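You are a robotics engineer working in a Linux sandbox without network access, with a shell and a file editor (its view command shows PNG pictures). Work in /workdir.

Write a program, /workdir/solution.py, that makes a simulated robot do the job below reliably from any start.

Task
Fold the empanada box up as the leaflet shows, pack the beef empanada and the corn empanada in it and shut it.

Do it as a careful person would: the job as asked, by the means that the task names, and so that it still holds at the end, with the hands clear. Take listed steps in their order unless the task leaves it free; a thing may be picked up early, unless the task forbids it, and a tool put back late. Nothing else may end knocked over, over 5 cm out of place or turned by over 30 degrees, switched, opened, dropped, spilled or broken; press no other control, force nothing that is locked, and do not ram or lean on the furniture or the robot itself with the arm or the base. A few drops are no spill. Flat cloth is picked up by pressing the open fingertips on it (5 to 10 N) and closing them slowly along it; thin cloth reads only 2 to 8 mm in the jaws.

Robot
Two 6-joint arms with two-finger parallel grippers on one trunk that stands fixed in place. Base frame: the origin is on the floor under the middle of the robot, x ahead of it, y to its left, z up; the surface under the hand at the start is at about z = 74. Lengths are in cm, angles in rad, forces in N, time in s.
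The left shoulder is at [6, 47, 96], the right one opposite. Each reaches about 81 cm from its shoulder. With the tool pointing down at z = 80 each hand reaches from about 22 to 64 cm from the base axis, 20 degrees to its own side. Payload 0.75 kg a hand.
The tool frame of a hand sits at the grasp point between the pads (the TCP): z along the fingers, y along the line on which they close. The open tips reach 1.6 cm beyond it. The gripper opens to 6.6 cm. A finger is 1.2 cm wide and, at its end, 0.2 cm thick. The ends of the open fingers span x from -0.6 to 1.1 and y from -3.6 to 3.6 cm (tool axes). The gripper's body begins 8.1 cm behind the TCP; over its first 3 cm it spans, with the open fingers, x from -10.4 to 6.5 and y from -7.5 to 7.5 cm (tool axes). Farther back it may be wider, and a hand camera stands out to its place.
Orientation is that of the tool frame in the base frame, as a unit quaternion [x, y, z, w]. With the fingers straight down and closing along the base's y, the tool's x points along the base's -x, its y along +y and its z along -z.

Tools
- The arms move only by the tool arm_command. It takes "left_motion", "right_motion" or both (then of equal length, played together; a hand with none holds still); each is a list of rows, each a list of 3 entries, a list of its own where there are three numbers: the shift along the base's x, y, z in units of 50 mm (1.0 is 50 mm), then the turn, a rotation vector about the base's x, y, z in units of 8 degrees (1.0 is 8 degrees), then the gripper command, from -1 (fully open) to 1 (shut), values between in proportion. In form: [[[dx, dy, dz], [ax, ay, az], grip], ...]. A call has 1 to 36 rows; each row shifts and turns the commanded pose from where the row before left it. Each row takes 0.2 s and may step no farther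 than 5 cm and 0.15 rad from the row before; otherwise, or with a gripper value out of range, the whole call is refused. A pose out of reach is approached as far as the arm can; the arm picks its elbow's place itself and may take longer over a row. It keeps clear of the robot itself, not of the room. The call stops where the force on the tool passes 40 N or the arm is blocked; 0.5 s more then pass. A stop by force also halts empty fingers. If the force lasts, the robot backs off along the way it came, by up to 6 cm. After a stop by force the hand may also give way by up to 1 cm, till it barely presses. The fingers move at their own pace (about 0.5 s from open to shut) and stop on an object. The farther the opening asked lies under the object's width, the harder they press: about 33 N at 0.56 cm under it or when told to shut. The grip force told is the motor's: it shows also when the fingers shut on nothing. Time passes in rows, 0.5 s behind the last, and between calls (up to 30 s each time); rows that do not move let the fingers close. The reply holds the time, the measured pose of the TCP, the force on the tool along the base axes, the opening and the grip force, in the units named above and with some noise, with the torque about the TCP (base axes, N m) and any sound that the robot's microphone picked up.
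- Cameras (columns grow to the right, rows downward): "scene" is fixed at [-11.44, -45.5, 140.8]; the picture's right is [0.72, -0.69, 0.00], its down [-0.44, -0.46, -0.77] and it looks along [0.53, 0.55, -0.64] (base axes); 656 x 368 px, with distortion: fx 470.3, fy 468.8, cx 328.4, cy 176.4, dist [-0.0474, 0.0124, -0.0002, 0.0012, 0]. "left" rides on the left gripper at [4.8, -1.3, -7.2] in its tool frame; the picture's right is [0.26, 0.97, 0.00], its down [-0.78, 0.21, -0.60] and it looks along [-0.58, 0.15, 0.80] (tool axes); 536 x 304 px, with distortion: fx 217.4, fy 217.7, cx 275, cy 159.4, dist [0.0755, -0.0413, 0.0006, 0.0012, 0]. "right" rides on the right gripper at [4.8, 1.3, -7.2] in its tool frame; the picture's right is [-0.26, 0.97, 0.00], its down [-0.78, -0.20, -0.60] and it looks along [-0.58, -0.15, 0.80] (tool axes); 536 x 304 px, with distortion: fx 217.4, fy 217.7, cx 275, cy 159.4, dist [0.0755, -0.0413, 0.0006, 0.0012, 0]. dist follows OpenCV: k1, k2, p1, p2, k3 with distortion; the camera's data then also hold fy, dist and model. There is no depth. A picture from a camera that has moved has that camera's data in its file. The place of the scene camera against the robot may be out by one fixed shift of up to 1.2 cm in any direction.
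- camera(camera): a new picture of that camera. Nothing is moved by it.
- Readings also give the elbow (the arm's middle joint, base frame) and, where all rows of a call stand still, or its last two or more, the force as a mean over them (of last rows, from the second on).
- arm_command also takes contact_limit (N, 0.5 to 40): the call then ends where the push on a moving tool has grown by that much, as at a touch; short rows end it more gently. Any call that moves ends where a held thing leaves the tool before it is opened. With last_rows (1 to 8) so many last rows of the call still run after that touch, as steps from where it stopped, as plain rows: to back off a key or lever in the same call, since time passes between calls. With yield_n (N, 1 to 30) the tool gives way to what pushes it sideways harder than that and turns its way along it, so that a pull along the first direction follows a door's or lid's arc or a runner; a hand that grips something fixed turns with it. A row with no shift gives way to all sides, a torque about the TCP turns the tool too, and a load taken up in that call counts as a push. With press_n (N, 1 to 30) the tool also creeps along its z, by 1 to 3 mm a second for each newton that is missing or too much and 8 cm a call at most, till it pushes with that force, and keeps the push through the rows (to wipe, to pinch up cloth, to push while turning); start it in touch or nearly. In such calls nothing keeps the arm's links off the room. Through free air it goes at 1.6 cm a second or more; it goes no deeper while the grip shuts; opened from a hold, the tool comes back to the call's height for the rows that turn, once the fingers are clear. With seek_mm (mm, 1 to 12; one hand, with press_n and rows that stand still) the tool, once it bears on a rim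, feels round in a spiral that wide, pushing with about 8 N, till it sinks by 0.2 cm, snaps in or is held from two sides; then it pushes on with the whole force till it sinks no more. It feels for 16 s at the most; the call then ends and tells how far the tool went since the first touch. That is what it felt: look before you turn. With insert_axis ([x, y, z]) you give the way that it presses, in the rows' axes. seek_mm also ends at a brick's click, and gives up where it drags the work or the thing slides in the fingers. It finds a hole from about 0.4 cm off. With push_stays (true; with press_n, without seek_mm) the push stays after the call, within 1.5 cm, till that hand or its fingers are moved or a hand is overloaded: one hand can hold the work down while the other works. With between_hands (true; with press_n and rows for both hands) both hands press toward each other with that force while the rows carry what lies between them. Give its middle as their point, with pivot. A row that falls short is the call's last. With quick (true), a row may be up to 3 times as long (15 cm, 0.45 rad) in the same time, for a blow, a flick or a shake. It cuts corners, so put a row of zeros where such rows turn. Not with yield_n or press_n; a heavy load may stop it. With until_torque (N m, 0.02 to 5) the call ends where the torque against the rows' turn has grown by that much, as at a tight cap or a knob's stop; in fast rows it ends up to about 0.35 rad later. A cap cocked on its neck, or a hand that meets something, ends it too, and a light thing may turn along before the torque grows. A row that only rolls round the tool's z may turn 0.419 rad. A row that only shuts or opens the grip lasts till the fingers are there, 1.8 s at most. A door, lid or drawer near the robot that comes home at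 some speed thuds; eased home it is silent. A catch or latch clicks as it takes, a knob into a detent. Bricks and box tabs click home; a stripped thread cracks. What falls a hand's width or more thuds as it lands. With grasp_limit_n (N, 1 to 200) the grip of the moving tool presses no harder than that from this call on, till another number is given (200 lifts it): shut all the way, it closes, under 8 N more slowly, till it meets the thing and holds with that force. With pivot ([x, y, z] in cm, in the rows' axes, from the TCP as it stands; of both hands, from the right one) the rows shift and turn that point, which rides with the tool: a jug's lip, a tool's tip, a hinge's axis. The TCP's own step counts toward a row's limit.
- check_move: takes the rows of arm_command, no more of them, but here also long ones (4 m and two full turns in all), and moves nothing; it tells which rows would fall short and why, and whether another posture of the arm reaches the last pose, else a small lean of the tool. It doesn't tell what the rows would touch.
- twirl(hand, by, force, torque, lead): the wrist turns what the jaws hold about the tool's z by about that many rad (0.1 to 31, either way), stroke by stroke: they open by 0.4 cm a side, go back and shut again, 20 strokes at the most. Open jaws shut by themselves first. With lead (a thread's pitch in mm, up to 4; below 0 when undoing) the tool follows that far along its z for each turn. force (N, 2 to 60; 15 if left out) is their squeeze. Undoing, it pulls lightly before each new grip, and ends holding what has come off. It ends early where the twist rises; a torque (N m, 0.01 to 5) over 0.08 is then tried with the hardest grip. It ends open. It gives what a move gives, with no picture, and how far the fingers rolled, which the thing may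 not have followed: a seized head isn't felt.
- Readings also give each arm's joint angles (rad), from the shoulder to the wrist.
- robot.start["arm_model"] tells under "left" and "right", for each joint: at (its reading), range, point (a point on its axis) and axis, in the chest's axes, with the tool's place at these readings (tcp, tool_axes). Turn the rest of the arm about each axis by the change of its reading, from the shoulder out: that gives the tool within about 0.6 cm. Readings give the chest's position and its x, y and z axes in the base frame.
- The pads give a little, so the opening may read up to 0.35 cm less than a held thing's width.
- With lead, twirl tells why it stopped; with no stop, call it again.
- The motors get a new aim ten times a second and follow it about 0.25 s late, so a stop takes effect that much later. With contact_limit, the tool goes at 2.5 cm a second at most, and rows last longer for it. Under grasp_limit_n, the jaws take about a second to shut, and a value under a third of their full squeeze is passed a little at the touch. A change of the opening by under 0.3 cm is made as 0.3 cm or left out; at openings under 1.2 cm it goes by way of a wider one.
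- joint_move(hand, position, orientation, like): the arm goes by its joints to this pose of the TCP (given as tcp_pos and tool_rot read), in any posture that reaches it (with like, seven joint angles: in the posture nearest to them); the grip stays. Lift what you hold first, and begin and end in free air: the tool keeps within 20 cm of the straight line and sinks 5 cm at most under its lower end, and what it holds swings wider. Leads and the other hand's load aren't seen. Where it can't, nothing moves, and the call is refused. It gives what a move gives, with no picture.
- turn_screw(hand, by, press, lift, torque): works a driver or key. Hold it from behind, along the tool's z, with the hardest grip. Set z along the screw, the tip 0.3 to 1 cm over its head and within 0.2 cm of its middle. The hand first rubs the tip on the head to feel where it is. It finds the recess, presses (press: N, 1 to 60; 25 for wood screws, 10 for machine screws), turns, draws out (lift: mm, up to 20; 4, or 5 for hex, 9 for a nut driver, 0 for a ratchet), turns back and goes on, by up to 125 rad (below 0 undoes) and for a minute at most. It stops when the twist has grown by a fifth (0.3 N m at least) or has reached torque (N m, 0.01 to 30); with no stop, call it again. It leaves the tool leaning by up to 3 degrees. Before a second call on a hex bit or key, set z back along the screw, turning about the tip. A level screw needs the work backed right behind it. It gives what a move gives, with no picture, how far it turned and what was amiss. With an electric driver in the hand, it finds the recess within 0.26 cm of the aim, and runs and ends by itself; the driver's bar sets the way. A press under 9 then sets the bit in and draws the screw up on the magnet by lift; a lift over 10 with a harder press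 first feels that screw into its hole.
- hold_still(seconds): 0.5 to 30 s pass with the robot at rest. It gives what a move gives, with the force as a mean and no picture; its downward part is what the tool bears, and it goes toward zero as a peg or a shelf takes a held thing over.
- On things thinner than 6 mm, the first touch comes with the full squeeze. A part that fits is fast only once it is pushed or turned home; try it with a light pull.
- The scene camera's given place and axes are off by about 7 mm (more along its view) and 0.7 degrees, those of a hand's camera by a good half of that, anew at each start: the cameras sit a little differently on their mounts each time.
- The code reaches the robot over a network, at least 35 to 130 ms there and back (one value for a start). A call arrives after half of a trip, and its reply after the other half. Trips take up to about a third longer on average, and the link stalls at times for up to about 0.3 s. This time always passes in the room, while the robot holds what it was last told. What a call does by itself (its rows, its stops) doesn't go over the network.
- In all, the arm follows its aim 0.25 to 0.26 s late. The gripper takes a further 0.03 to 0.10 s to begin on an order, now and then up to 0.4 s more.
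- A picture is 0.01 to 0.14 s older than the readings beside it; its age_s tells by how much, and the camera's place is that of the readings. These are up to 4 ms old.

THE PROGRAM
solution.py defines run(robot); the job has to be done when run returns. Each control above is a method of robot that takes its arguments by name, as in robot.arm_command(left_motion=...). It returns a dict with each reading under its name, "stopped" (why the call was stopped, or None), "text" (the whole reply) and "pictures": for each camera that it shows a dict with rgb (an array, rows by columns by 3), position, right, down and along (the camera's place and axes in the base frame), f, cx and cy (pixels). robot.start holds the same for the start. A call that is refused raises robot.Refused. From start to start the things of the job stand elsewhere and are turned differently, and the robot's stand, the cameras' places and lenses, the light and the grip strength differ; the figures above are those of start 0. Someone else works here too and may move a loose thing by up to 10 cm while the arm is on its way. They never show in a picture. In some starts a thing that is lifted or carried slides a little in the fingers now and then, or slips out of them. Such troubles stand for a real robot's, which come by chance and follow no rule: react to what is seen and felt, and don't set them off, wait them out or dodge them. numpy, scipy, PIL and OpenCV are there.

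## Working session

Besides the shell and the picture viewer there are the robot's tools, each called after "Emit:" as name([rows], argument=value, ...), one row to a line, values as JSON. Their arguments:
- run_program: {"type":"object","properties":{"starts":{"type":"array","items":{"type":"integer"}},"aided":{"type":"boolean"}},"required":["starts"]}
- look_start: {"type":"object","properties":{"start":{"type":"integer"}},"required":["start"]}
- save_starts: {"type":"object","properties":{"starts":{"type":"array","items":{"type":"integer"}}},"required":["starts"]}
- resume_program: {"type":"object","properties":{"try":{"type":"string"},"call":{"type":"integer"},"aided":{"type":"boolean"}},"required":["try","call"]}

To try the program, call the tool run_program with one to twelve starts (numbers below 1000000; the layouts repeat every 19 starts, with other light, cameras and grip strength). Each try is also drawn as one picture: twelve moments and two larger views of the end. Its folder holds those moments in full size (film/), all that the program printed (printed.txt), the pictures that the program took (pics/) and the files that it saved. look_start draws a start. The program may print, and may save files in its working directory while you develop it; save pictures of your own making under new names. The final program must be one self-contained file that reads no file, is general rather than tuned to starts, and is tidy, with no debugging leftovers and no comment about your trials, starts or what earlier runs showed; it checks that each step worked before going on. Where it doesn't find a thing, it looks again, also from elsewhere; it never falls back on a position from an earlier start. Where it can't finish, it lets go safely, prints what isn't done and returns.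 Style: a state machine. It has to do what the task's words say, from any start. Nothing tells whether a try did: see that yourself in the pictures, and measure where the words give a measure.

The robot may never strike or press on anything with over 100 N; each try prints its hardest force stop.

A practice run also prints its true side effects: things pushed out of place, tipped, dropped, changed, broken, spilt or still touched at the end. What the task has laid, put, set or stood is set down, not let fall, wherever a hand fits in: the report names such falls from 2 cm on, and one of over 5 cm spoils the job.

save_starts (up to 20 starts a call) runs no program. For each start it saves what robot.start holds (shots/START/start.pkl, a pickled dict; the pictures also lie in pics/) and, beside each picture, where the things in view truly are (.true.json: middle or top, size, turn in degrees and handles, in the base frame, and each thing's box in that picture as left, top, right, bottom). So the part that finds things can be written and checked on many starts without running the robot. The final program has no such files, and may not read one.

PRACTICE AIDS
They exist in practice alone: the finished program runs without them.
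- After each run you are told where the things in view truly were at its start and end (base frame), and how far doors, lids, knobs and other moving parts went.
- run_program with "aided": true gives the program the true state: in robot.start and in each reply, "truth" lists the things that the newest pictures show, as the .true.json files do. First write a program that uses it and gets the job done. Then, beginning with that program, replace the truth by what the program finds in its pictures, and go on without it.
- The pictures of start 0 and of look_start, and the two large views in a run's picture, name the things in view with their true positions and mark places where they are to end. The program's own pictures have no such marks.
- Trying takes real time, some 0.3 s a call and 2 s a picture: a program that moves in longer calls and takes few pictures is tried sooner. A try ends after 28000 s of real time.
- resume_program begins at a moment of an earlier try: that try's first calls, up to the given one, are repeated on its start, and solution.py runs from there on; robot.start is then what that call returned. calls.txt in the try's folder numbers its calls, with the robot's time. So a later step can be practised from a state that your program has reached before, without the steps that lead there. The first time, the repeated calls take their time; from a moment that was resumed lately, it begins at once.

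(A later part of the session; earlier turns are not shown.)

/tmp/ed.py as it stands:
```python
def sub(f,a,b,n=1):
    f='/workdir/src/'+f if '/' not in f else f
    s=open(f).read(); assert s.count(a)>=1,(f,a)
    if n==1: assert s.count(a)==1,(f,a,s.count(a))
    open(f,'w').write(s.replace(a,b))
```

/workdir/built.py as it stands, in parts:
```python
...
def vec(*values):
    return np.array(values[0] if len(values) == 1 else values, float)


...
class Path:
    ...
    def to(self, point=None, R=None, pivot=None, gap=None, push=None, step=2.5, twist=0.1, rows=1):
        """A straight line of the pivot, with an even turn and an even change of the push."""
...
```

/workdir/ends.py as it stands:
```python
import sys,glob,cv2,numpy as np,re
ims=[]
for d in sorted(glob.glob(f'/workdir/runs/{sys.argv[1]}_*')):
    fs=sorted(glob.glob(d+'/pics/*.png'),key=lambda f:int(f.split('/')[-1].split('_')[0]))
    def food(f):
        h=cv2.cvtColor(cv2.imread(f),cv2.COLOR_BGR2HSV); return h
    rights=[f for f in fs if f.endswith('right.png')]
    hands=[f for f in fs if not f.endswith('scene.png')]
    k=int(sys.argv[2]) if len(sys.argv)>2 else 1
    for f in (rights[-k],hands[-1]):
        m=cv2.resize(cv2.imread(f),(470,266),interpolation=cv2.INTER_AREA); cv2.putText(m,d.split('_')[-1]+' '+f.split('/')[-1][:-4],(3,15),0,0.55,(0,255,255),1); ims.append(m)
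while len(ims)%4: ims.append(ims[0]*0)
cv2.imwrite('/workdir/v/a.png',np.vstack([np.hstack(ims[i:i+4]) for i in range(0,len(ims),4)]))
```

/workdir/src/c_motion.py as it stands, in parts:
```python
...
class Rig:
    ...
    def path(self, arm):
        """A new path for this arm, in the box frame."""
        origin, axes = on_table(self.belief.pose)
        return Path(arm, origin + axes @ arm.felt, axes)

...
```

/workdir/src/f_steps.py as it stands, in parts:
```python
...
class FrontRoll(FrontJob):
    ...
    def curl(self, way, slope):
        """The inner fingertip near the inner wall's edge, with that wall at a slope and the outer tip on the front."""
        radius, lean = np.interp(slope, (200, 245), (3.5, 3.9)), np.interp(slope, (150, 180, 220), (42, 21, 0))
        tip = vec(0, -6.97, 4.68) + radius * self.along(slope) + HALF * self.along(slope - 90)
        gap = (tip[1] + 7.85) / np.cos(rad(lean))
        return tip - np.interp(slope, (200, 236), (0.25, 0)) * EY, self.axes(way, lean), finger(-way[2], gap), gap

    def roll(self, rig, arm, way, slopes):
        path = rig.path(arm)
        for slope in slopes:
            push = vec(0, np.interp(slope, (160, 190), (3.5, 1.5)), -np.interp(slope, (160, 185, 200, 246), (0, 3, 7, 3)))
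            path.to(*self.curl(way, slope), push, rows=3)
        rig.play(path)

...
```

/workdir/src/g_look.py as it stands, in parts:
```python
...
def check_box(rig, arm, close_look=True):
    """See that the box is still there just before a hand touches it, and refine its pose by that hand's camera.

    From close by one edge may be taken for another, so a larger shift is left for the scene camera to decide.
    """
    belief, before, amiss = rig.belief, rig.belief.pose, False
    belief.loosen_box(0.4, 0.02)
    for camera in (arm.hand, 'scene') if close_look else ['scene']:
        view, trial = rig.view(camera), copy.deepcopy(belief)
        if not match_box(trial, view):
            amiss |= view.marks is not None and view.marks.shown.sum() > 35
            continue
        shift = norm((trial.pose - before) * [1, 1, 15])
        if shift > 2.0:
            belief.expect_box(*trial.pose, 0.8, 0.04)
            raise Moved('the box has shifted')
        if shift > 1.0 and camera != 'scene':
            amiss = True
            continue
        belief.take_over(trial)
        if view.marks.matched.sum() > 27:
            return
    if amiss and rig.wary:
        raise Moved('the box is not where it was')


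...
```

```bash
cd /workdir; sed -n 1,280p src/g_look.py; sed -n 351,360p src/g_look.py
```

```text
# ---------------------------------------------------------------- finding things

def pose_grid(centre, spans, steps):
    axes = [c + step * np.arange(-int(span / step), int(span / step) + 1)
            for c, span, step in zip(centre, spans, steps)]
    return np.stack(np.meshgrid(*axes, indexing='ij'), -1)


def placed(poses, points):
    """Points of a thing's own frame in the base frame, for each of its poses (x, y, yaw) on the table."""
    c, s = np.cos(poses[..., 2:]), np.sin(poses[..., 2:])
    x, y, z = points.T
    return np.stack([poses[..., :1] + c * x - s * y, poses[..., 1:2] + s * x + c * y, TABLE + z + 0 * c], -1)


def ring(half, count=9):
    """Points along the four sides of a rectangle."""
    shares = np.linspace(-1, 1, count)
    return vec([[x * half[0], y * half[1], 0] for s in (1, -1) for k in shares for x, y in ((s, k), (k, s))])


def locate(belief, views, inside, outside, material, centre, spans):
    """The pose at which the points `inside` show a thing's material and those `outside` the table, and a score."""
    def scores(poses, blur):
        total = 0
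        for view in views:
            own = getattr(view, material)
            for points, image in ((inside, own - view.table), (outside, view.table - own)):
                pixels, depth = view.project(placed(poses, points), *belief.camera(view))
                values = view.sample(cv2.GaussianBlur(image, (0, 0), blur), pixels)
                total = total + (np.nan_to_num(values) * (depth > 3)).mean(1) / 2
        return total

    steps = vec(2, 2, 0.1)
    for blur in (4, 2, 1):
        poses = pose_grid(centre, spans, steps).reshape(-1, 3)
        found = np.concatenate([scores(part, blur) for part in np.array_split(poses, 1 + len(poses) // 8000)])
        centre, spans, steps = poses[found.argmax()], 1.4 * steps, steps / 3
    return centre, found.max()


def locate_box(belief, view, centre, spans):
    frames, eye = panel_frames(belief.angles), belief.camera(view)[1]
    inside = card_points(belief.angles)[0][len(EDGE_POINT[::2]):][::3]
    rim = (apply(frames[0][EDGE_PANEL], EDGE_POINT) + frames[1][EDGE_PANEL])[::3] * [1, 1, 0]
    outside = np.concatenate([rim + 1.6 * way for way in (EX, -EX, EY, -EY)])
    origin, axes = on_table(centre)
    for above in (outside + 40 * UP, np.tile((eye - origin) @ axes, (len(outside), 1))):
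        covered = [first_panel(frames, a, (p - a)[None])[0][0] >= 0 for a, p in zip(above, outside)]
        outside = outside[~np.array(covered)]
    return locate(belief, [view], inside, outside[::len(outside) // 70 + 1], 'pale', centre, spans)


def locate_board(belief, views, centre=(42, -18, 0), spans=(22, 30, 1.6)):
    inside = np.concatenate([ring(BOARD_HALF - 0.8, 6), ring(BOARD_HALF - 3.5, 3)]) + 0.8 * UP
    return locate(belief, views, inside, ring(BOARD_HALF + 1.5, 7), 'wood', centre, spans)


def locate_leaflet(belief, views, centre=(62, 15, 0), spans=(18, 36, 0.8)):
    up = unit(vec(LEAFLET_DEEP, 0, LEAFLET_HIGH))
    foot = np.outer(np.linspace(-1, 1, 13), EY) * (LEAFLET_HALF - 1)
    ends = vec([s * (LEAFLET_HALF - 1) * EY + k * up for s in (1, -1) for k in (2, 4, 6, 9)])
    inside = np.concatenate([foot + 1.0 * up, ends, foot[::3] + 12 * up, foot[::3] + 24 * up])
    return locate(belief, views, inside, np.concatenate([foot - 1.2 * EX, ends * [1, 1.12, 1]]), 'pale', centre, spans)


def locate_table(belief, views):
    """The convex outline of the table top, as far as it shows."""
    cells = pose_grid((45, 15), (35, 75), (1, 1))
    points = np.concatenate([cells, np.full(cells.shape[:2] + (1,), TABLE)], -1)
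    green = np.zeros(cells.shape[:2], np.uint8)
    for view in views:
        pixels, depth = view.project(points, *belief.camera(view))
        shown = (np.nan_to_num(view.sample(view.table, pixels)) > 0.7) & (depth > 3)
        green |= cv2.morphologyEx(shown.astype(np.uint8), cv2.MORPH_OPEN, np.ones((3, 3)))
    _, labels, stats, _ = cv2.connectedComponentsWithStats(green)
    large = np.flatnonzero(stats[1:, cv2.CC_STAT_AREA] > 0.2 * stats[1:, cv2.CC_STAT_AREA].max(initial=0)) + 1
    if len(large) == 0:
        return None
    return cv2.convexHull(cells[np.isin(labels, large)].astype(np.float32))[:, 0].astype(float)


def match_box(belief, view, guess=None):
    """Fit the box model to a view, from the believed pose or from a guess; absorbs a good fit and tells so."""
    R, t, jacobian, before = belief.prediction(view)
    start = None
    if guess is not None:
        (axes, eye), (origin, turned) = belief.camera(view), on_table(guess)
        start = np.concatenate([(eye - origin) @ turned - t, rotvec(turned.T @ axes @ R.T), np.zeros(COUNT)])
    fit = fit_box(view, R, t, belief.angles, before, start)
    if fit is None:
        return False
    change, after, view.marks = fit
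    good = (view.marks.matched.sum() >= max(20, 0.6 * view.marks.shown.sum())
            and change @ np.linalg.solve(before, change) < 60)
    if good:
        belief.absorb(jacobian, before, change, after)
    return good


def find_box(belief, views, centre, spans):
    """Search the views for the box round a pose; the belief with the box there, or None if the model fits nowhere."""
    halves = [vec(0, 0, 0), vec(0, 0, np.pi)] if spans[2] > 1.5 else [ZERO]
    guesses = [(*locate_box(belief, view, centre + half, spans), view) for view in views for half in halves]
    for pose, _, view in sorted(guesses, key=lambda guess: -guess[1]):
        trial = copy.deepcopy(belief)
        trial.expect_box(*pose, 3, 0.12)
        if match_box(trial, view) and view.marks.matched.sum() > 45:
            return trial
    return None


def resemblance(view, R, t, angles):
    """How well the box with these hinge angles explains a view from R, t (box frame), by its area and its edges."""
    covered = np.zeros(view.pale.shape, np.uint8)
    for outline, axes, shift in zip(OUTLINE, *panel_frames(angles)):
        pixels = view.project(np.insert(outline, 2, HALF, 1) @ axes.T + shift, R, t)[0]
        cv2.fillConvexPoly(covered, (8 * pixels).round().astype(np.int32), 1, shift=3)
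    area = (view.pale * view.backdrop - view.table)[covered > 0].sum() * (norm(t) / view.focal[0])**2
    marks = Marks(view, R, t, angles)
    if len(marks.kind) == 0:
        return 0.6 * area
    marks.search(4)
    edges = marks.weight * np.exp(-(marks.offset / 3)**2) - 0.25 * ~marks.hidden
    return 0.6 * area + edges[marks.kind != CREASE].sum() * min(1, 40 / norm(t))


def scan_hinges(belief, views, names):
    """Try these hinges at all angles; they stay as expected unless the views clearly speak for others."""
    cameras = []
    for view in views:
        R, t, _, covariance = belief.prediction(view)
        fit = fit_box(view, R, t, belief.angles, covariance)
        if fit is not None:
            cameras.append((view, turn(fit[0][3:6]) @ R, t + fit[0][:3], fit[0][6:]))
    expected = angles = belief.angles

    def score(option):
        return (sum(resemblance(view, R, t, option + change) for view, R, t, change in cameras)
                - np.interp(deg(np.abs(option - expected)), (0, 8, 25, 125), (0, 0.6, 4, 6)).sum())

    for name in names * min(len(names), 2):
        options = [with_angle(angles, name, a) for a in range(0, 126, 3 if name in ('back', 'lid') else 6)]
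        if name == 'back':
            slope = deg(angles[INDEX['back']] + angles[INDEX['lid']])
            options += [with_stand(angles, a, slope) for a in range(0, 93, 4)]
        angles = max([angles] + options, key=score)
    belief.expect_angles({name: deg(angles[INDEX[name]]) for name in names})


def explain(belief, views, names):
    """The belief after scanning these hinges and fitting the box to the views; None if it fits none."""
    best, most = None, -np.inf
    for guess in [{'flap': angle} for angle in LIFTED_FLAP] if 'flap' in names else [{}]:
        trial = copy.deepcopy(belief)
        trial.expect_angles(guess)
        scan_hinges(trial, views, names)
        if sum(view.marks.matched.sum() for view in views if match_box(trial, view)) > 40:
            score = sum(resemblance(view, *trial.camera_on_box(view), trial.angles) for view in views)
            best, most = (trial, score) if score > most else (best, most)
    return best


# ---------------------------------------------------------------- looking

CAMERA_PLACE = vec(4.8, 0, -7.2)
PARKED = {'left': vec(27, 42, 100), 'right': vec(27, -38, 100)}
LOOKOUTS = {'left': ((38, 22), (46, 36), (36, 6)), 'right': ((42, -20), (48, -8), (34, -30))}
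ANYWHERE = vec(40, 20, 0), (20, 28, np.pi / 2)


class Moved(Trouble):
    """A thing is not where it was."""


class Lost(Trouble):
    """No view shows the box in the shape that it is thought to have."""


def parked(hand):
    return PARKED[hand], tool_axes(-UP, turn_z(SIGN[hand] * 0.4) @ EY)


def park(rig, *arms):
    for arm in arms:
        if norm(arm.aim()[0] - PARKED[arm.hand]) > 3:
            rig.travel(arm, *parked(arm.hand))


def viewpoints(rig, arm, target, distances, aims=(43,)):
    """Reachable tool poses, with their joint angles, from which a hand's camera sees a point so far off the fingers."""
    eyes = vec([CAMERA_PLACE + distance * turn_y(-rad(aim)) @ UP for distance in distances for aim in aims])
    R = vec([tool_axes(leaning(toward, lean), np.cross(UP, toward))
             for toward in turn_z(rad(np.arange(0, 360, 20))) @ EX for lean in (-30, -15, 0, 15, 30)])
    p, R = np.concatenate([target - R @ eye for eye in eyes]), np.concatenate([R] * len(eyes))
    q = rig.belief.joints(arm.hand, p, R, sag=False)
    clear = (rig.clearance(hand_balls(p, R, OPEN)) - RADII).min(1)
    good = (joint_margin(q) > 0.1) & (clear > 4) & (np.abs(q[:, 3]) < 1.3) & (q[:, 4] > 0.5) & (p[:, 2] > TABLE + 11)
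    return p[good], R[good], q[good]


def look_with(rig, arm, picture=None):
    view = rig.view(arm.hand, picture)
    if arm.opening > OPEN - 0.1:
        arm.view = view
    return view


def look_from_best(rig, arm, p, R, costs):
    """A view from the cheapest of these tool poses that the hand can get to."""
    park(rig, rig.arms[OTHER[arm.hand]])
    for k in np.argsort(costs)[:5]:
        try:
            rig.travel(arm, p[k], R[k])
            return look_with(rig, arm)
        except NoWay:
            continue
    raise NoWay(f'the {arm.hand} hand has no place to look from')


def look_down(rig, arm, spot):
    """A view of a spot of the table by a hand's camera, as steeply from above as the arm can."""
    p, R, q = viewpoints(rig, arm, vec(*spot[:2], TABLE + 2), (30,), (24,))
    return look_from_best(rig, arm, p, R, norm(q - arm.q, axis=1) / 8 + R[:, 2] @ turn_y(-rad(24)) @ UP)


def doubt(rig, arm, p, R, names):
    """How uncertain the box's place and these hinges would be after a look from this tool pose."""
    view, (origin, axes) = arm.view, on_table(rig.belief.pose)
    eye, aim = p + R @ view.mount[1], R @ view.mount[0]
    marks = Marks(view, axes.T @ aim, (eye - origin) @ axes, rig.belief.angles)
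    if len(marks.kind) == 0:
        return np.inf
    covered = view.sample(cv2.dilate(view.hands.astype(np.float32), np.ones((25, 25))), marks.pixels)
    rays = view.rays(marks.pixels, aim)
    backed = (marks.kind != OUTLINE_EDGE) | rig.room.bare_table(eye, rays)
    jacobian = marks.jacobian[backed & (covered == 0) & ~behind_plate(eye, rays)] / 4
    watched = np.isin(NAMES, names)
    prior = np.concatenate([[0.8] * 3, [0.02] * 3, np.where(watched, 0.4, 0.04)])
    spread = np.sqrt(np.diag(np.linalg.inv(jacobian.T @ jacobian + np.diag(prior**-2))))
    return 3 * spread[:3].sum() + deg(spread[6:][watched]).sum() + 100 / (10 + len(jacobian))


def look_at_hinges(rig, names, earlier):
    """A view that shows the box and these hinges well, from another side than the earlier views."""
    origin, axes = on_table(rig.belief.pose)
    points, panels = card_points(rig.belief.angles)
    shown = np.isin(panels, [INDEX[name] for name in names or ['floor']])
    target, choices = origin + axes @ (0.7 * points[shown].mean(0) + 0.3 * points.mean(0)), []
    for arm in rig.arms.values():
        p, R, q = viewpoints(rig, arm, target, (30,), (22, 43))
        costs = vec([doubt(rig, arm, *pose, names) for pose in zip(p, R)]) + norm(q - arm.q, axis=1) / 2
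        for view in earlier:
            costs += np.maximum(20 - norm(p + R @ CAMERA_PLACE - view.t, axis=1), 0)
        choices.append((costs.min(initial=np.inf) + (arm is rig.right), arm, p, R, costs))
    return look_from_best(rig, *min(choices, key=lambda choice: choice[0])[1:])


def inspect(rig, names=()):
    """Bring the box's pose and these hinges up to date; what is not as expected is looked at again."""
    belief, names, views = rig.belief, list(names), []
    belief.loosen_box(0.8, 0.04)
    for look in range(4):
        views.append(look_at_hinges(rig, names, views))
        if look % 2 == 0:
            views.append(rig.view('scene'))
        found = explain(belief, views, names)
        if found is None:
            moved = find_box(belief, views[-2:], *((belief.pose, (14, 14, 0.7)) if look < 2 else ANYWHERE))
            if moved is not None:
                belief.expect_box(*moved.pose, 0.8, 0.04)
                found = explain(belief, views, names)
        if found is not None and (look > 0 or np.abs(found.angles - belief.angles).max() < rad(9)):
            belief.take_over(found)
            return
    raise Lost('the box was not found')


    map_room(rig, views)
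    views += calibrate(rig, rig.left) + calibrate(rig, rig.right)
    for spot in LOOKOUTS['right']:
        views.append(look_down(rig, rig.right, spot))
        map_room(rig, views)
        if rig.room.board is not None:
            break
```

```bash
cd /workdir; python3 - <<'E'
import sys
sys.path.insert(0,'/tmp')
from ed import sub
sub('g_look.py',"""    From close by one edge may be taken for another, so a larger shift is left for the scene camera to decide.
""","""    From close by one edge may be taken for another, and from afar a fit shows only a part of a shift, so anything
    but a small shift calls for a proper look.
""")
sub('g_look.py',"""        if shift > 1.0 and camera != 'scene':
""","""        if shift > (0.55 if camera == 'scene' else 1.0):
""")
sub('f_steps.py',"""            push = vec(0, np.interp(slope, (160, 190), (3.5, 1.5)), -np.interp(slope, (160, 185, 200, 246), (0, 3, 7, 3)))
            path.to(*self.curl(way, slope), push, rows=3)
""","""            inward, down = np.interp(slope, (160, 190), (3.5, 1.5)), np.interp(slope, (160, 185, 200, 246), (0, 3, 7, 3))
            path.to(*self.curl(way, slope), vec(0, inward, -down), rows=3)
""")
E
awk 'length>120{print FILENAME": "FNR": "length}' src/*.py; python3 /tmp/unused.py; cat build.py
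```

```text
src/f_steps.py: 657: 121
once: []
attr never read: set()
undefined: set()
import glob,re
DOC='''"""Folds the empanada box as its leaflet shows, packs both empanadas in it and shuts it.

A model of the blank is fitted to the pictures, which also tells the arms' and cameras' errors. For each fold one hand
holds the box while the other works, and the box is moved to where both can reach. After each step the hinges are
looked at, and the step is repeated if it has not come right. `Packer`, at the end, is the state machine.
"""
'''
text=DOC+''.join(open(f).read().rstrip('\n')+'\n' for f in sorted(glob.glob('/workdir/src/[a-y]_*.py')))
open('/workdir/built.py','w').write(text); compile(text,'built.py','exec'); print(len(text.splitlines()),'lines; long:',[i+1 for i,l in enumerate(text.splitlines()) if len(l)>125])
```

```bash
cd /workdir; grep -n "inward, down" -A2 src/f_steps.py; grep -n "0.55 if camera" src/g_look.py; head -5 solution.py
```

```text
657:            inward, down = np.interp(slope, (160, 190), (3.5, 1.5)), np.interp(slope, (160, 185, 200, 246), (0, 3, 7, 3))
658-            path.to(*self.curl(way, slope), vec(0, inward, -down), rows=3)
659-        rig.play(path)
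298:        if shift > (0.55 if camera == 'scene' else 1.0):
import sys; sys.path.insert(0,'/workdir')
from devtools import *
def run(robot):
    bias=float(open('/workdir/bias.txt').read()); print('bias',bias)
    P=S.FrontRoll.perform
```

```bash
cd /workdir; python3 - <<'E'
import sys
sys.path.insert(0,'/tmp')
from ed import sub
sub('f_steps.py',"""            inward, down = np.interp(slope, (160, 190), (3.5, 1.5)), np.interp(slope, (160, 185, 200, 246), (0, 3, 7, 3))
""","""            inward = np.interp(slope, (160, 190), (3.5, 1.5))
            down = np.interp(slope, (160, 185, 200, 246), (0, 3, 7, 3))
""")
E
awk 'length>120{print FILENAME": "FNR": "length}' src/*.py; python3 /tmp/unused.py; python3 build.py; (time timeout 400 python3 mock.py 17) 2>&1 | tail -8
```

```text
once: []
attr never read: set()
undefined: set()
2750 lines; long: []
17 done 1212s 539c 116p cpu49 M Sir1.0 M For0.8 M Sil0.7 M Fol0.8 Eal1.0 Eal0.9 Eal0.9 Eal0.7 M Tol0.6 Frl0.6 Lir1.0 Wir0.8 Wir1.0 M Wir1.0 Wir1.0 M Flr1.0 Bar1.0 M Par1.0 Par0.8 Shl0.9

real	0m49.131s
user	0m45.948s
sys	0m2.713s
```

```bash
cd /workdir; cp built.py solution_v2.py; cp built.py solution.py; rm -rf /tmp/src_v2; cp -r src /tmp/src_v2; grep -n "open(\|truth\|import " solution.py
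```

```text
7:import copy
8:import re
9:from collections import Counter, defaultdict
11:import cv2
12:import numpy as np
13:from scipy.sparse import coo_matrix
14:from scipy.sparse.csgraph import dijkstra
15:from scipy.spatial import cKDTree
16:from scipy.spatial.distance import cdist
17:from scipy.spatial.transform import Rotation
```

Emit:
run_program(starts=[27,34,35,38,39,41,44,55])

```text
start 27: the program ran to its end; ended at 1607 s after 526 calls; force stops 0; side effects: none; picture: runs/079_start27/film.png
truly, at the start (base frame, cm): empanada box middle [32.3, 15.7, 74.1], turned 173.0 degrees; beef empanada middle [40.8, -30.0, 76.1], turned -97.0 degrees; empanada box inside top [32.3, 15.5, 74.3], turned 173.0 degrees; corn empanada middle [31.1, -27.6, 76.1], turned -112.0 degrees; empanada box back wall middle [31.1, 5.8, 74.1], turned to -0.0 degrees (shut 90.0, open 0.0); empanada box left back ear middle [41.4, 4.6, 74.1], turned to 0.0 degrees (shut 90.0, open 0.0); empanada box left side middle [42.7, 14.3, 74.1], turned to 0.0 degrees (shut 90.0, open 0.0); serving board middle [35.9, -28.8, 74.4], turned -104.0 degrees; empanada box right back ear middle [20.8, 7.2, 74.1], turned to 0.0 degrees (shut 90.0, open 0.0); empanada box right side middle [22.0, 17.0, 74.1], turned to 0.0 degrees (shut 90.0, open 0.0); empanada box lid middle [29.9, -3.5, 74.1], turned to 0.0 degrees (shut 90.0, open 0.0); empanada box front wall middle [33.6, 25.5, 74.1], turned to -0.0 degrees (shut 90.0, open 0.0); empanada box left lid wing middle [39.2, -5.0, 74.1], turned to 0.0 degrees (shut 90.0, open 0.0); empanada box left front ear middle [43.9, 24.4, 74.1], turned to -0.0 degrees (shut 90.0, open 0.0); empanada box wall top middle [33.9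, 28.1, 74.1], turned to -0.0 degrees (shut 90.0, open 0.0); empanada box right front ear middle [23.3, 27.1, 74.1], turned to -0.0 degrees (shut 90.0, open 0.0)
truly, at the end (base frame, cm): serving board middle [36.0, -28.8, 74.4], turned -104.0 degrees; empanada box left back ear middle [29.2, 16.9, 76.4], turned to 89.4 degrees (shut 90.0, open 0.0); empanada box back wall middle [34.8, 17.5, 76.4], turned to 88.4 degrees (shut 90.0, open 0.0); empanada box lid middle [35.2, 10.4, 78.3], turned to 94.1 degrees (shut 90.0, open 0.0); empanada box left lid wing middle [27.6, 9.9, 76.6], turned to 95.6 degrees (shut 90.0, open 0.0); empanada box left side middle [27.0, 9.4, 76.4], turned to 89.5 degrees (shut 90.0, open 0.0); empanada box right side middle [43.4, 10.2, 76.4], turned to 89.6 degrees (shut 90.0, open 0.0)
truly, parts that move: empanada box back wall turns from 90 (shut) to 0 (open) degrees: -0 at the start, -2.3 to 90.6 on the way, 88.4 at the end; empanada box left back ear turns from 90 (shut) to 0 (open) degrees: 0 at the start, -3.2 to 149.7 on the way, 89.4 at the end; empanada box left side turns from 90 (shut) to 0 (open) degrees: 0 at the start, 0 to 135.9 on the way, 89.5 at the end; empanada box right back ear turns from 90 (shut) to 0 (open) degrees: 0 at the start, -6.3 to 149.9 on the way, 91.1 at the end; empanada box right side turns from 90 (shut) to 0 (open) degrees: 0 at the start, 0 to 138.6 on the way, 89.6 at the end; empanada box lid turns from 90 (shut) to 0 (open) degrees: 0 at the start, -0.3 to 100.9 on the way, 94.1 at the end; empanada box front wall turns from 90 (shut) to 0 (open) degrees: -0 at the start, -0 to 90.5 on the way, 89.4 at the end; empanada box left lid wing turns from 90 (shut) to 0 (open) degrees: 0 at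 the start, 0 to 172 on the way, 95.6 at the end
pack: the box is not where it was
shut: the box is not where it was
The box is folded, packed and shut.

start 34: the program ran to its end; ended at 1151 s after 369 calls; force stops 0; side effects: none; picture: runs/079_start34/film.png
truly, at the start (base frame, cm): empanada box middle [38.0, 11.0, 74.1], turned -9.0 degrees; beef empanada middle [51.8, -19.4, 76.1], turned -90.0 degrees; empanada box inside top [38.0, 11.1, 74.3], turned -9.0 degrees; corn empanada middle [41.9, -18.2, 76.1], turned -105.0 degrees; serving board middle [46.9, -18.8, 74.4], turned -97.0 degrees; empanada box left side middle [27.7, 12.7, 74.1], turned to 0.0 degrees (shut 90.0, open 0.0); empanada box front wall middle [36.4, 1.2, 74.1], turned to -0.0 degrees (shut 90.0, open 0.0); empanada box left front ear middle [26.1, 2.6, 74.1], turned to -0.0 degrees (shut 90.0, open 0.0); empanada box back wall middle [39.6, 20.8, 74.1], turned to -0.0 degrees (shut 90.0, open 0.0); empanada box wall top middle [36.0, -1.4, 74.1], turned to -0.0 degrees (shut 90.0, open 0.0); empanada box left back ear middle [29.3, 22.4, 74.1], turned to 0.0 degrees (shut 90.0, open 0.0); empanada box right side middle [48.3, 9.3, 74.1], turned to 0.0 degrees (shut 90.0, open 0.0); empanada box inner wall middle [35.5, -3.9, 74.1], turned to 0.0 degrees (shut 90.0, open 0.0); empanada box right front ear middle [46.6, -0.8, 74.1], turned to -0.0 degrees (shut 90.0, open 0.0); empanada box right back ear middle [49.8, 19.0, 74.1], turned to 0.0 degrees (shut 90.0, open 0.0); empanada box lid middle [41.1, 30.0, 74.1], turned to 0.0 degrees (shut 90.0, open 0.0)
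truly, at the end (base frame, cm): empanada box middle [30.9, 22.6, 74.2], turned 179.0 degrees; beef empanada middle [51.8, -19.4, 76.1], turned -90.0 degrees; empanada box inside top [30.9, 22.4, 74.3], turned 179.0 degrees; corn empanada middle [41.9, -18.2, 76.1], turned -105.0 degrees; empanada box inner wall middle [31.2, 34.6, 79.4], turned to 1.5 degrees (shut 90.0, open 0.0); empanada box wall top middle [31.2, 34.1, 76.9], turned to 44.7 degrees (shut 90.0, open 0.0); empanada box right front ear middle [24.8, 30.9, 77.1], turned to 72.4 degrees (shut 90.0, open 0.0); empanada box front wall middle [31.1, 32.2, 75.4], turned to 32.4 degrees (shut 90.0, open 0.0); empanada box left front ear middle [37.2, 30.6, 77.1], turned to 72.4 degrees (shut 90.0, open 0.0); empanada box right side middle [22.1, 22.8, 76.3], turned to 72.3 degrees (shut 90.0, open 0.0); empanada box left side middle [39.7, 22.4, 76.3], turned to 74.1 degrees (shut 90.0, open 0.0); empanada box right back ear middle [24.4, 15.4, 77.1], turned to 89.7 degrees (shut 90.0, open 0.0); empanada box left back ear middle [37.1, 15.1, 77.0], turned to 89.6 degrees (shut 90.0, open 0.0); serving board middle [46.9, -18.8, 74.4], turned -97.0 degrees; empanada box back wall middle [30.7, 12.7, 74.2], turned to 0.0 degrees (shut 90.0, open 0.0); empanada box lid flap middle [30.3, -5.7, 74.2], turned to 0.3 degrees (shut 90.0, open 0.0)
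truly, parts that move: empanada box left side turns from 90 (shut) to 0 (open) degrees: 0 at the start, 0 to 138 on the way, 74.1 at the end; empanada box front wall turns from 90 (shut) to 0 (open) degrees: -0 at the start, -0.1 to 63.5 on the way, 32.4 at the end; empanada box left front ear turns from 90 (shut) to 0 (open) degrees: -0 at the start, -4.9 to 122.2 on the way, 72.4 at the end; empanada box back wall turns from 90 (shut) to 0 (open) degrees: -0 at the start, -1.9 to 0.3 on the way, 0 at the end; empanada box wall top turns from 90 (shut) to 0 (open) degrees: -0 at the start, -0 to 91.6 on the way, 44.7 at the end; empanada box left back ear turns from 90 (shut) to 0 (open) degrees: 0 at the start, -5.4 to 149.9 on the way, 89.6 at the end; empanada box right side turns from 90 (shut) to 0 (open) degrees: 0 at the start, 0 to 134.2 on the way, 72.3 at the end; empanada box inner wall turns from 90 (shut) to 0 (open) degrees: 0 at the start, -7.3 to 15.1 on the way, 1.5 at the end
front: the top of the wall is not in the fingers
front: the top of the wall is not in the fingers
front: the top of the wall is not in the fingers
front: the top of the wall is not in the fingers
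front: the top of the wall is not in the fingers
front: the top of the wall is not in the fingers
front: the top of the wall is not in the fingers
front: the top of the wall is not in the fingers
Not done: lock the front wall, lift the lid, fold the wings, fold the flap, raise the back wall, pack the empanadas, shut the box

start 35: the program ran to its end; ended at 1688 s after 553 calls; force stops 0; side effects: none; picture: runs/079_start35/film.png
truly, at the start (base frame, cm): empanada box middle [30.7, 17.9, 74.1], turned 1.0 degrees; beef empanada middle [30.8, -34.4, 76.1], turned 169.0 degrees; empanada box inside top [30.7, 18.0, 74.3], turned 1.0 degrees; corn empanada middle [33.8, -24.9, 76.1], turned 154.0 degrees; empanada box front wall middle [30.8, 7.9, 74.1], turned to -0.0 degrees (shut 90.0, open 0.0); empanada box wall top middle [30.8, 5.3, 74.1], turned to -0.0 degrees (shut 90.0, open 0.0); serving board middle [32.3, -29.6, 74.4], turned 162.0 degrees; empanada box right front ear middle [41.2, 7.8, 74.1], turned to -0.0 degrees (shut 90.0, open 0.0); empanada box inner wall middle [30.8, 2.8, 74.1], turned to 0.0 degrees (shut 90.0, open 0.0); empanada box right side middle [41.1, 18.0, 74.1], turned to 0.0 degrees (shut 90.0, open 0.0); empanada box left front ear middle [20.4, 7.6, 74.1], turned to -0.0 degrees (shut 90.0, open 0.0); empanada box left side middle [20.3, 17.8, 74.1], turned to 0.0 degrees (shut 90.0, open 0.0); empanada box back wall middle [30.6, 27.8, 74.1], turned to -0.0 degrees (shut 90.0, open 0.0); empanada box right back ear middle [41.0, 27.8, 74.1], turned to 0.0 degrees (shut 90.0, open 0.0); empanada box left back ear middle [20.2, 27.6, 74.1], turned to 0.0 degrees (shut 90.0, open 0.0); empanada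 box leaflet middle [67.4, 16.1, 87.3], turned -100.0 degrees
truly, at the end (base frame, cm): serving board middle [32.3, -29.6, 74.4], turned 162.0 degrees; empanada box back wall middle [34.3, 17.1, 76.4], turned to 87.6 degrees (shut 90.0, open 0.0); empanada box lid middle [34.8, 10.0, 78.5], turned to 93.6 degrees (shut 90.0, open 0.0); empanada box left lid wing middle [27.3, 9.2, 76.8], turned to 95.6 degrees (shut 90.0, open 0.0); empanada box left side middle [26.7, 8.7, 76.4], turned to 89.3 degrees (shut 90.0, open 0.0); empanada box right side middle [43.0, 9.9, 76.4], turned to 89.3 degrees (shut 90.0, open 0.0)
truly, parts that move: empanada box front wall turns from 90 (shut) to 0 (open) degrees: -0 at the start, -1.2 to 90.6 on the way, 89.4 at the end; empanada box wall top turns from 90 (shut) to 0 (open) degrees: -0 at the start, -1.9 to 111.6 on the way, 83.4 at the end; empanada box right front ear turns from 90 (shut) to 0 (open) degrees: -0 at the start, -5.4 to 121.9 on the way, 89.6 at the end; empanada box inner wall turns from 90 (shut) to 0 (open) degrees: 0 at the start, 0 to 107.8 on the way, 95.6 at the end; empanada box right side turns from 90 (shut) to 0 (open) degrees: 0 at the start, 0 to 137 on the way, 89.3 at the end; empanada box left front ear turns from 90 (shut) to 0 (open) degrees: -0 at the start, -3.1 to 122.5 on the way, 89.6 at the end; empanada box left side turns from 90 (shut) to 0 (open) degrees: 0 at the start, 0 to 137 on the way, 89.3 at the end; empanada box back wall turns from 90 (shut) to 0 (open) degrees: -0 at the start, -3.4 to 90.7 on the way, 87.6 at the end
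flap: out of the right arm's reach
The box is folded, packed and shut.

start 38: the program ran to its end; ended at 1677 s after 555 calls; force stops 1, the hardest at 40 N; side effects: none; picture: runs/079_start38/film.png
truly, at the start (base frame, cm): empanada box middle [41.8, 21.8, 74.1], turned 164.0 degrees; beef empanada middle [34.4, -21.6, 76.1], turned 32.0 degrees; empanada box inside top [41.7, 21.7, 74.3], turned 164.0 degrees; corn empanada middle [38.7, -30.7, 76.1], turned 17.0 degrees; serving board middle [36.5, -26.1, 74.4], turned 25.0 degrees; empanada box lid flap middle [34.0, -5.3, 74.1], turned to 0.0 degrees (shut 90.0, open 0.0); empanada box right lid wing middle [27.3, 5.6, 74.1], turned to 0.0 degrees (shut 90.0, open 0.0); empanada box right back ear middle [29.1, 15.2, 74.1], turned to 0.0 degrees (shut 90.0, open 0.0); empanada box lid middle [36.5, 3.3, 74.1], turned to 0.0 degrees (shut 90.0, open 0.0); empanada box back wall middle [39.1, 12.3, 74.1], turned to -0.0 degrees (shut 90.0, open 0.0); empanada box left lid wing middle [45.4, 0.4, 74.1], turned to 0.0 degrees (shut 90.0, open 0.0); empanada box right side middle [31.8, 24.7, 74.1], turned to 0.0 degrees (shut 90.0, open 0.0); empanada box left back ear middle [49.1, 9.5, 74.1], turned to 0.0 degrees (shut 90.0, open 0.0); empanada box left side middle [51.8, 19.0, 74.1], turned to 0.0 degrees (shut 90.0, open 0.0); empanada box right front ear middle [34.6, 34.5, 74.1], turned to -0.0 degrees (shut 90.0, open 0.0); empanada box front wall middle [44.5, 31.4, 74.1], turned to -0.0 degrees (shut 90.0, open 0.0)
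truly, at the end (base frame, cm): serving board middle [36.6, -26.1, 74.4], turned 25.0 degrees; empanada box back wall middle [33.9, 16.9, 76.4], turned to 87.8 degrees (shut 90.0, open 0.0); empanada box lid middle [34.3, 9.8, 78.4], turned to 94.2 degrees (shut 90.0, open 0.0); empanada box left lid wing middle [26.8, 9.2, 76.7], turned to 96.7 degrees (shut 90.0, open 0.0); empanada box left side middle [26.2, 8.7, 76.4], turned to 89.4 degrees (shut 90.0, open 0.0); empanada box right side middle [42.5, 9.7, 76.4], turned to 89.5 degrees (shut 90.0, open 0.0)
truly, parts that move: empanada box lid flap turns from 90 (shut) to 0 (open) degrees: 0 at the start, 0 to 107.5 on the way, 85.2 at the end; empanada box right lid wing turns from 90 (shut) to 0 (open) degrees: 0 at the start, -0.1 to 172 on the way, 95.5 at the end; empanada box right back ear turns from 90 (shut) to 0 (open) degrees: 0 at the start, 0 to 150.7 on the way, 90.1 at the end; empanada box lid turns from 90 (shut) to 0 (open) degrees: 0 at the start, -0.1 to 103.2 on the way, 94.2 at the end; empanada box back wall turns from 90 (shut) to 0 (open) degrees: -0 at the start, -1.6 to 90.5 on the way, 87.8 at the end; empanada box left lid wing turns from 90 (shut) to 0 (open) degrees: 0 at the start, 0 to 172 on the way, 96.7 at the end; empanada box right side turns from 90 (shut) to 0 (open) degrees: 0 at the start, 0 to 134.7 on the way, 89.5 at the end; empanada box left back ear turns from 90 (shut) to 0 (open) degrees: 0 at the start, -4.6 to 149.9 on the way, 89.4 at the end
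front: stopped in row 1 (right hand): the force on the tool passed its limit at 40 N (the readings are from after the stop); the commanded pose is now the measured one
The box is folded, packed and shut.

start 39: the program ran to its end; ended at 1836 s after 595 calls; force stops 1, the hardest at 40 N; side effects: none; picture: runs/079_start39/film.png
truly, at the start (base frame, cm): empanada box middle [42.9, 31.8, 74.1], turned 161.0 degrees; beef empanada middle [50.0, -16.2, 76.1], turned -113.0 degrees; empanada box inside top [42.8, 31.6, 74.3], turned 161.0 degrees; corn empanada middle [41.4, -11.1, 76.1], turned -128.0 degrees; empanada box right side middle [33.0, 35.1, 74.1], turned to 0.0 degrees (shut 90.0, open 0.0); empanada box right back ear middle [29.8, 25.8, 74.1], turned to 0.0 degrees (shut 90.0, open 0.0); empanada box right front ear middle [36.3, 44.8, 74.1], turned to -0.0 degrees (shut 90.0, open 0.0); empanada box back wall middle [39.7, 22.4, 74.1], turned to -0.0 degrees (shut 90.0, open 0.0); empanada box front wall middle [46.1, 41.2, 74.1], turned to -0.0 degrees (shut 90.0, open 0.0); empanada box lid flap middle [33.7, 5.0, 74.1], turned to 0.0 degrees (shut 90.0, open 0.0); empanada box wall top middle [46.9, 43.6, 74.1], turned to -0.0 degrees (shut 90.0, open 0.0); serving board middle [45.7, -13.6, 74.4], turned -120.0 degrees; empanada box inner wall middle [47.7, 46.0, 74.1], turned to 0.0 degrees (shut 90.0, open 0.0); empanada box left side middle [52.7, 28.4, 74.1], turned to 0.0 degrees (shut 90.0, open 0.0); empanada box right lid wing middle [27.6, 16.2, 74.1], turned to 0.0 degrees (shut 90.0, open 0.0); empanada box lid middle [36.6, 13.5, 74.1], turned to 0.0 degrees (shut 90.0, open 0.0)
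truly, at the end (base frame, cm): empanada box middle [35.0, 10.0, 74.1], turned -6.0 degrees; empanada box back wall middle [35.8, 17.8, 76.4], turned to 87.4 degrees (shut 90.0, open 0.0); empanada box left lid wing middle [27.6, 11.3, 76.6], turned to 95.6 degrees (shut 90.0, open 0.0); empanada box lid middle [35.1, 10.7, 78.3], turned to 95.2 degrees (shut 90.0, open 0.0); empanada box left side middle [26.9, 10.9, 76.4], turned to 89.8 degrees (shut 90.0, open 0.0); serving board middle [45.8, -13.6, 74.4], turned -120.0 degrees; empanada box right side middle [43.1, 9.2, 76.4], turned to 89.6 degrees (shut 90.0, open 0.0)
truly, parts that move: empanada box right side turns from 90 (shut) to 0 (open) degrees: 0 at the start, -0.1 to 134.1 on the way, 89.6 at the end; empanada box right back ear turns from 90 (shut) to 0 (open) degrees: 0 at the start, 0 to 149.4 on the way, 89.4 at the end; empanada box right front ear turns from 90 (shut) to 0 (open) degrees: -0 at the start, -1 to 122.4 on the way, 89.6 at the end; empanada box back wall turns from 90 (shut) to 0 (open) degrees: -0 at the start, -0.7 to 90.5 on the way, 87.4 at the end; empanada box front wall turns from 90 (shut) to 0 (open) degrees: -0 at the start, -0 to 93.1 on the way, 89.4 at the end; empanada box lid flap turns from 90 (shut) to 0 (open) degrees: 0 at the start, 0 to 115.2 on the way, 84.4 at the end; empanada box wall top turns from 90 (shut) to 0 (open) degrees: -0 at the start, -0 to 98.2 on the way, 80.6 at the end; empanada box inner wall turns from 90 (shut) to 0 (open) degrees: 0 at the start, -2.3 to 107.5 on the way, 98.3 at the end
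front: stopped in row 1 (right hand): the force on the tool passed its limit at 40 N (the readings are from after the stop); the commanded pose is now the measured one
wings: the wing+ is not in the fingers
The box is folded, packed and shut.

start 41: the program ran to its end; ended at 1939 s after 642 calls; force stops 0; side effects: none; picture: runs/079_start41/film.png
truly, at the start (base frame, cm): empanada box middle [48.4, 34.2, 74.1], turned -9.0 degrees; beef empanada middle [48.0, -8.9, 76.1], turned -108.0 degrees; empanada box inside top [48.4, 34.4, 74.3], turned -9.0 degrees; corn empanada middle [39.0, -4.7, 76.1], turned -123.0 degrees; empanada box left front ear middle [36.6, 25.7, 74.1], turned to -0.0 degrees (shut 90.0, open 0.0); empanada box left side middle [38.0, 35.8, 74.1], turned to 0.0 degrees (shut 90.0, open 0.0); empanada box wall top middle [46.5, 21.9, 74.1], turned to -0.0 degrees (shut 90.0, open 0.0); empanada box front wall middle [46.9, 24.4, 74.1], turned to -0.0 degrees (shut 90.0, open 0.0); empanada box inner wall middle [46.1, 19.3, 74.1], turned to 0.0 degrees (shut 90.0, open 0.0); empanada box left back ear middle [39.5, 45.5, 74.1], turned to 0.0 degrees (shut 90.0, open 0.0); empanada box right front ear middle [57.1, 22.6, 74.1], turned to -0.0 degrees (shut 90.0, open 0.0); empanada box back wall middle [49.8, 44.1, 74.1], turned to -0.0 degrees (shut 90.0, open 0.0); empanada box right side middle [58.7, 32.7, 74.1], turned to 0.0 degrees (shut 90.0, open 0.0)
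truly, at the end (base frame, cm): empanada box middle [32.0, 18.1, 74.1], turned 0.0 degrees; empanada box left back ear middle [26.3, 25.4, 76.4], turned to 89.9 degrees (shut 90.0, open 0.0); empanada box back wall middle [31.9, 25.9, 76.4], turned to 87.5 degrees (shut 90.0, open 0.0); empanada box lid middle [32.0, 18.8, 78.5], turned to 93.5 degrees (shut 90.0, open 0.0); empanada box left lid wing middle [24.4, 18.5, 76.8], turned to 96.3 degrees (shut 90.0, open 0.0); empanada box left side middle [23.8, 18.1, 76.4], turned to 89.2 degrees (shut 90.0, open 0.0); empanada box right side middle [40.1, 18.2, 76.4], turned to 89.7 degrees (shut 90.0, open 0.0); empanada box wall top middle [32.0, 10.8, 78.7], turned to 80.8 degrees (shut 90.0, open 0.0); empanada box inner wall middle [32.0, 11.2, 76.5], turned to 98.2 degrees (shut 90.0, open 0.0); empanada box front wall middle [32.0, 10.4, 76.4], turned to 89.4 degrees (shut 90.0, open 0.0); serving board middle [43.6, -6.7, 74.4], turned -115.0 degrees
truly, parts that move: empanada box left front ear turns from 90 (shut) to 0 (open) degrees: -0 at the start, -4.6 to 121.3 on the way, 89.6 at the end; empanada box left side turns from 90 (shut) to 0 (open) degrees: 0 at the start, 0 to 137.8 on the way, 89.2 at the end; empanada box wall top turns from 90 (shut) to 0 (open) degrees: -0 at the start, -0 to 110.4 on the way, 80.8 at the end; empanada box front wall turns from 90 (shut) to 0 (open) degrees: -0 at the start, -0.7 to 92.2 on the way, 89.4 at the end; empanada box inner wall turns from 90 (shut) to 0 (open) degrees: 0 at the start, -0.7 to 108.6 on the way, 98.2 at the end; empanada box left back ear turns from 90 (shut) to 0 (open) degrees: 0 at the start, -4.7 to 149.8 on the way, 89.9 at the end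; empanada box right front ear turns from 90 (shut) to 0 (open) degrees: -0 at the start, -3.5 to 122.1 on the way, 89.6 at the end; empanada box back wall turns from 90 (shut) to 0 (open) degrees: -0 at the start, -1.6 to 90.6 on the way, 87.5 at the end
front: a move fell short
front: no free way for the right hand
front: the box is not where it was
wings: the box is not where it was
The box is folded, packed and shut.

start 44: the program ran to its end; ended at 2064 s after 672 calls; force stops 0; side effects: none; picture: runs/079_start44/film.png
truly, at the start (base frame, cm): empanada box middle [29.7, 29.9, 74.1], turned -161.0 degrees; beef empanada middle [25.7, -6.2, 76.1], turned 36.0 degrees; empanada box inside top [29.7, 29.8, 74.3], turned -161.0 degrees; corn empanada middle [30.5, -14.9, 76.1], turned 21.0 degrees; empanada box left side middle [39.5, 33.3, 74.1], turned to 0.0 degrees (shut 90.0, open 0.0); empanada box left front ear middle [36.2, 42.9, 74.1], turned to -0.0 degrees (shut 90.0, open 0.0); empanada box front wall middle [26.5, 39.3, 74.1], turned to -0.0 degrees (shut 90.0, open 0.0); serving board middle [28.1, -10.5, 74.4], turned 29.0 degrees; empanada box right lid wing middle [27.1, 8.3, 74.1], turned to 0.0 degrees (shut 90.0, open 0.0); empanada box wall top middle [25.6, 41.8, 74.1], turned to -0.0 degrees (shut 90.0, open 0.0); empanada box lid flap middle [38.8, 3.2, 74.1], turned to 0.0 degrees (shut 90.0, open 0.0); empanada box inner wall middle [24.8, 44.2, 74.1], turned to 0.0 degrees (shut 90.0, open 0.0); empanada box left back ear middle [42.7, 23.9, 74.1], turned to 0.0 degrees (shut 90.0, open 0.0); empanada box lid middle [35.9, 11.6, 74.1], turned to 0.0 degrees (shut 90.0, open 0.0); empanada box back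 wall middle [32.9, 20.5, 74.1], turned to -0.0 degrees (shut 90.0, open 0.0); empanada box right side middle [19.8, 26.6, 74.1], turned to 0.0 degrees (shut 90.0, open 0.0)
truly, at the end (base frame, cm): empanada box left back ear middle [30.0, 18.3, 76.4], turned to 89.4 degrees (shut 90.0, open 0.0); empanada box back wall middle [35.6, 18.8, 76.4], turned to 87.4 degrees (shut 90.0, open 0.0); serving board middle [28.1, -10.7, 74.4], turned 29.0 degrees; empanada box lid middle [35.7, 11.7, 78.4], turned to 94.7 degrees (shut 90.0, open 0.0); empanada box left lid wing middle [28.2, 11.4, 76.7], turned to 96.0 degrees (shut 90.0, open 0.0); empanada box left side middle [27.6, 10.9, 76.4], turned to 89.8 degrees (shut 90.0, open 0.0); empanada box right side middle [43.9, 11.1, 76.4], turned to 89.5 degrees (shut 90.0, open 0.0); empanada box wall top middle [35.8, 3.6, 78.7], turned to 81.9 degrees (shut 90.0, open 0.0)
truly, parts that move: empanada box left side turns from 90 (shut) to 0 (open) degrees: 0 at the start, -0.1 to 141.1 on the way, 89.8 at the end; empanada box left front ear turns from 90 (shut) to 0 (open) degrees: -0 at the start, -10.1 to 121.7 on the way, 89.6 at the end; empanada box front wall turns from 90 (shut) to 0 (open) degrees: -0 at the start, -0 to 91.8 on the way, 89.4 at the end; empanada box right lid wing turns from 90 (shut) to 0 (open) degrees: 0 at the start, -1.3 to 172 on the way, 95.6 at the end; empanada box wall top turns from 90 (shut) to 0 (open) degrees: -0 at the start, -0.7 to 108.3 on the way, 81.9 at the end; empanada box lid flap turns from 90 (shut) to 0 (open) degrees: 0 at the start, 0 to 114.6 on the way, 85 at the end; empanada box inner wall turns from 90 (shut) to 0 (open) degrees: 0 at the start, -0.1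 to 109.6 on the way, 97.1 at the end; empanada box left back ear turns from 90 (shut) to 0 (open) degrees: 0 at the start, -12.7 to 149.9 on the way, 89.4 at the end
front: a move fell short
front: the box is not where it was
pack: the box is not where it was
pack: the empanada is not in the fingers
The box is folded, packed and shut.

start 55: the program ran to its end; ended at 1627 s after 520 calls; force stops 0; side effects: none; picture: runs/079_start55/film.png
truly, at the start (base frame, cm): empanada box middle [41.2, 36.6, 74.1], turned 28.0 degrees; beef empanada middle [46.2, -10.8, 76.1], turned 83.0 degrees; empanada box inside top [41.1, 36.8, 74.3], turned 28.0 degrees; corn empanada middle [55.9, -13.1, 76.1], turned 68.0 degrees; empanada box front wall middle [45.9, 27.9, 74.1], turned to -0.0 degrees (shut 90.0, open 0.0); empanada box left side middle [32.0, 31.7, 74.1], turned to 0.0 degrees (shut 90.0, open 0.0); empanada box wall top middle [47.1, 25.6, 74.1], turned to -0.0 degrees (shut 90.0, open 0.0); empanada box left front ear middle [36.8, 22.7, 74.1], turned to -0.0 degrees (shut 90.0, open 0.0); empanada box inner wall middle [48.3, 23.3, 74.1], turned to 0.0 degrees (shut 90.0, open 0.0); empanada box right side middle [50.3, 41.5, 74.1], turned to 0.0 degrees (shut 90.0, open 0.0); empanada box back wall middle [36.5, 45.3, 74.1], turned to -0.0 degrees (shut 90.0, open 0.0); empanada box right front ear middle [55.1, 32.6, 74.1], turned to -0.0 degrees (shut 90.0, open 0.0); empanada box left back ear middle [27.3, 40.4, 74.1], turned to 0.0 degrees (shut 90.0, open 0.0); empanada box right back ear middle [45.6, 50.2, 74.1], turned to 0.0 degrees (shut 90.0, open 0.0); empanada box lid middle [32.0, 53.6, 74.1], turned to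 -0.0 degrees (shut 90.0, open 0.0); empanada box left lid wing middle [23.6, 49.4, 74.1], turned to 0.0 degrees (shut 90.0, open 0.0)
truly, at the end (base frame, cm): empanada box back wall middle [34.4, 16.2, 76.4], turned to 87.6 degrees (shut 90.0, open 0.0); empanada box lid middle [34.9, 9.1, 78.4], turned to 94.4 degrees (shut 90.0, open 0.0); empanada box left lid wing middle [27.5, 8.4, 76.7], turned to 96.2 degrees (shut 90.0, open 0.0); empanada box left side middle [26.9, 7.9, 76.4], turned to 89.5 degrees (shut 90.0, open 0.0); empanada box right side middle [43.1, 9.1, 76.4], turned to 89.4 degrees (shut 90.0, open 0.0); serving board middle [51.0, -11.9, 74.4], turned 76.0 degrees
truly, parts that move: empanada box front wall turns from 90 (shut) to 0 (open) degrees: -0 at the start, -0 to 90.6 on the way, 89.4 at the end; empanada box left side turns from 90 (shut) to 0 (open) degrees: 0 at the start, 0 to 136.3 on the way, 89.5 at the end; empanada box wall top turns from 90 (shut) to 0 (open) degrees: -0 at the start, -1.8 to 106.7 on the way, 80.4 at the end; empanada box left front ear turns from 90 (shut) to 0 (open) degrees: -0 at the start, -3.5 to 120.9 on the way, 89.6 at the end; empanada box inner wall turns from 90 (shut) to 0 (open) degrees: 0 at the start, 0 to 107.8 on the way, 98.6 at the end; empanada box right side turns from 90 (shut) to 0 (open) degrees: 0 at the start, -0.1 to 135.1 on the way, 89.4 at the end; empanada box back wall turns from 90 (shut) to 0 (open) degrees: -0 at the start, -4 to 90.6 on the way, 87.6 at the end; empanada box right front ear turns from 90 (shut) to 0 (open) degrees: -0 at the start, -1.1 to 122.6 on the way, 89.6 at the end
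The box is folded, packed and shut.
```

```bash
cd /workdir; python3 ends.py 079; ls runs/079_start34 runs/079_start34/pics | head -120
```

```text
runs/079_start34:
calls.txt
film
film.png
pics
printed.txt
solution.py

runs/079_start34/pics:
000_left.json
000_left.png
000_right.json
000_right.png
000_scene.json
000_scene.png
003_scene.json
003_scene.png
006_left.json
006_left.png
010_left.json
010_left.png
014_left.json
014_left.png
020_left.json
020_left.png
025_right.json
025_right.png
029_right.json
029_right.png
032_right.json
032_right.png
034_right.json
034_right.png
037_right.json
037_right.png
042_right.json
042_right.png
048_left.json
048_left.png
067_left.json
067_left.png
068_scene.json
068_scene.png
072_right.json
072_right.png
078_left.json
078_left.png
097_left.json
097_left.png
098_scene.json
098_scene.png
100_left.json
100_left.png
106_left.json
106_left.png
107_scene.json
107_scene.png
110_right.json
110_right.png
116_left.json
116_left.png
128_left.json
128_left.png
129_scene.json
129_scene.png
131_left.json
131_left.png
138_left.json
138_left.png
139_scene.json
139_scene.png
142_right.json
142_right.png
148_left.json
148_left.png
159_left.json
159_left.png
160_scene.json
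160_scene.png
165_right.json
165_right.png
171_left.json
171_left.png
181_left.json
181_left.png
182_scene.json
182_scene.png
185_right.json
185_right.png
190_left.json
190_left.png
201_left.json
201_left.png
202_scene.json
202_scene.png
205_right.json
205_right.png
210_left.json
210_left.png
221_left.json
221_left.png
222_scene.json
222_scene.png
225_right.json
225_right.png
230_left.json
230_left.png
240_left.json
240_left.png
241_scene.json
241_scene.png
243_left.json
243_left.png
248_left.json
248_left.png
249_scene.json
249_scene.png
252_right.json
252_right.png
257_left.json
```

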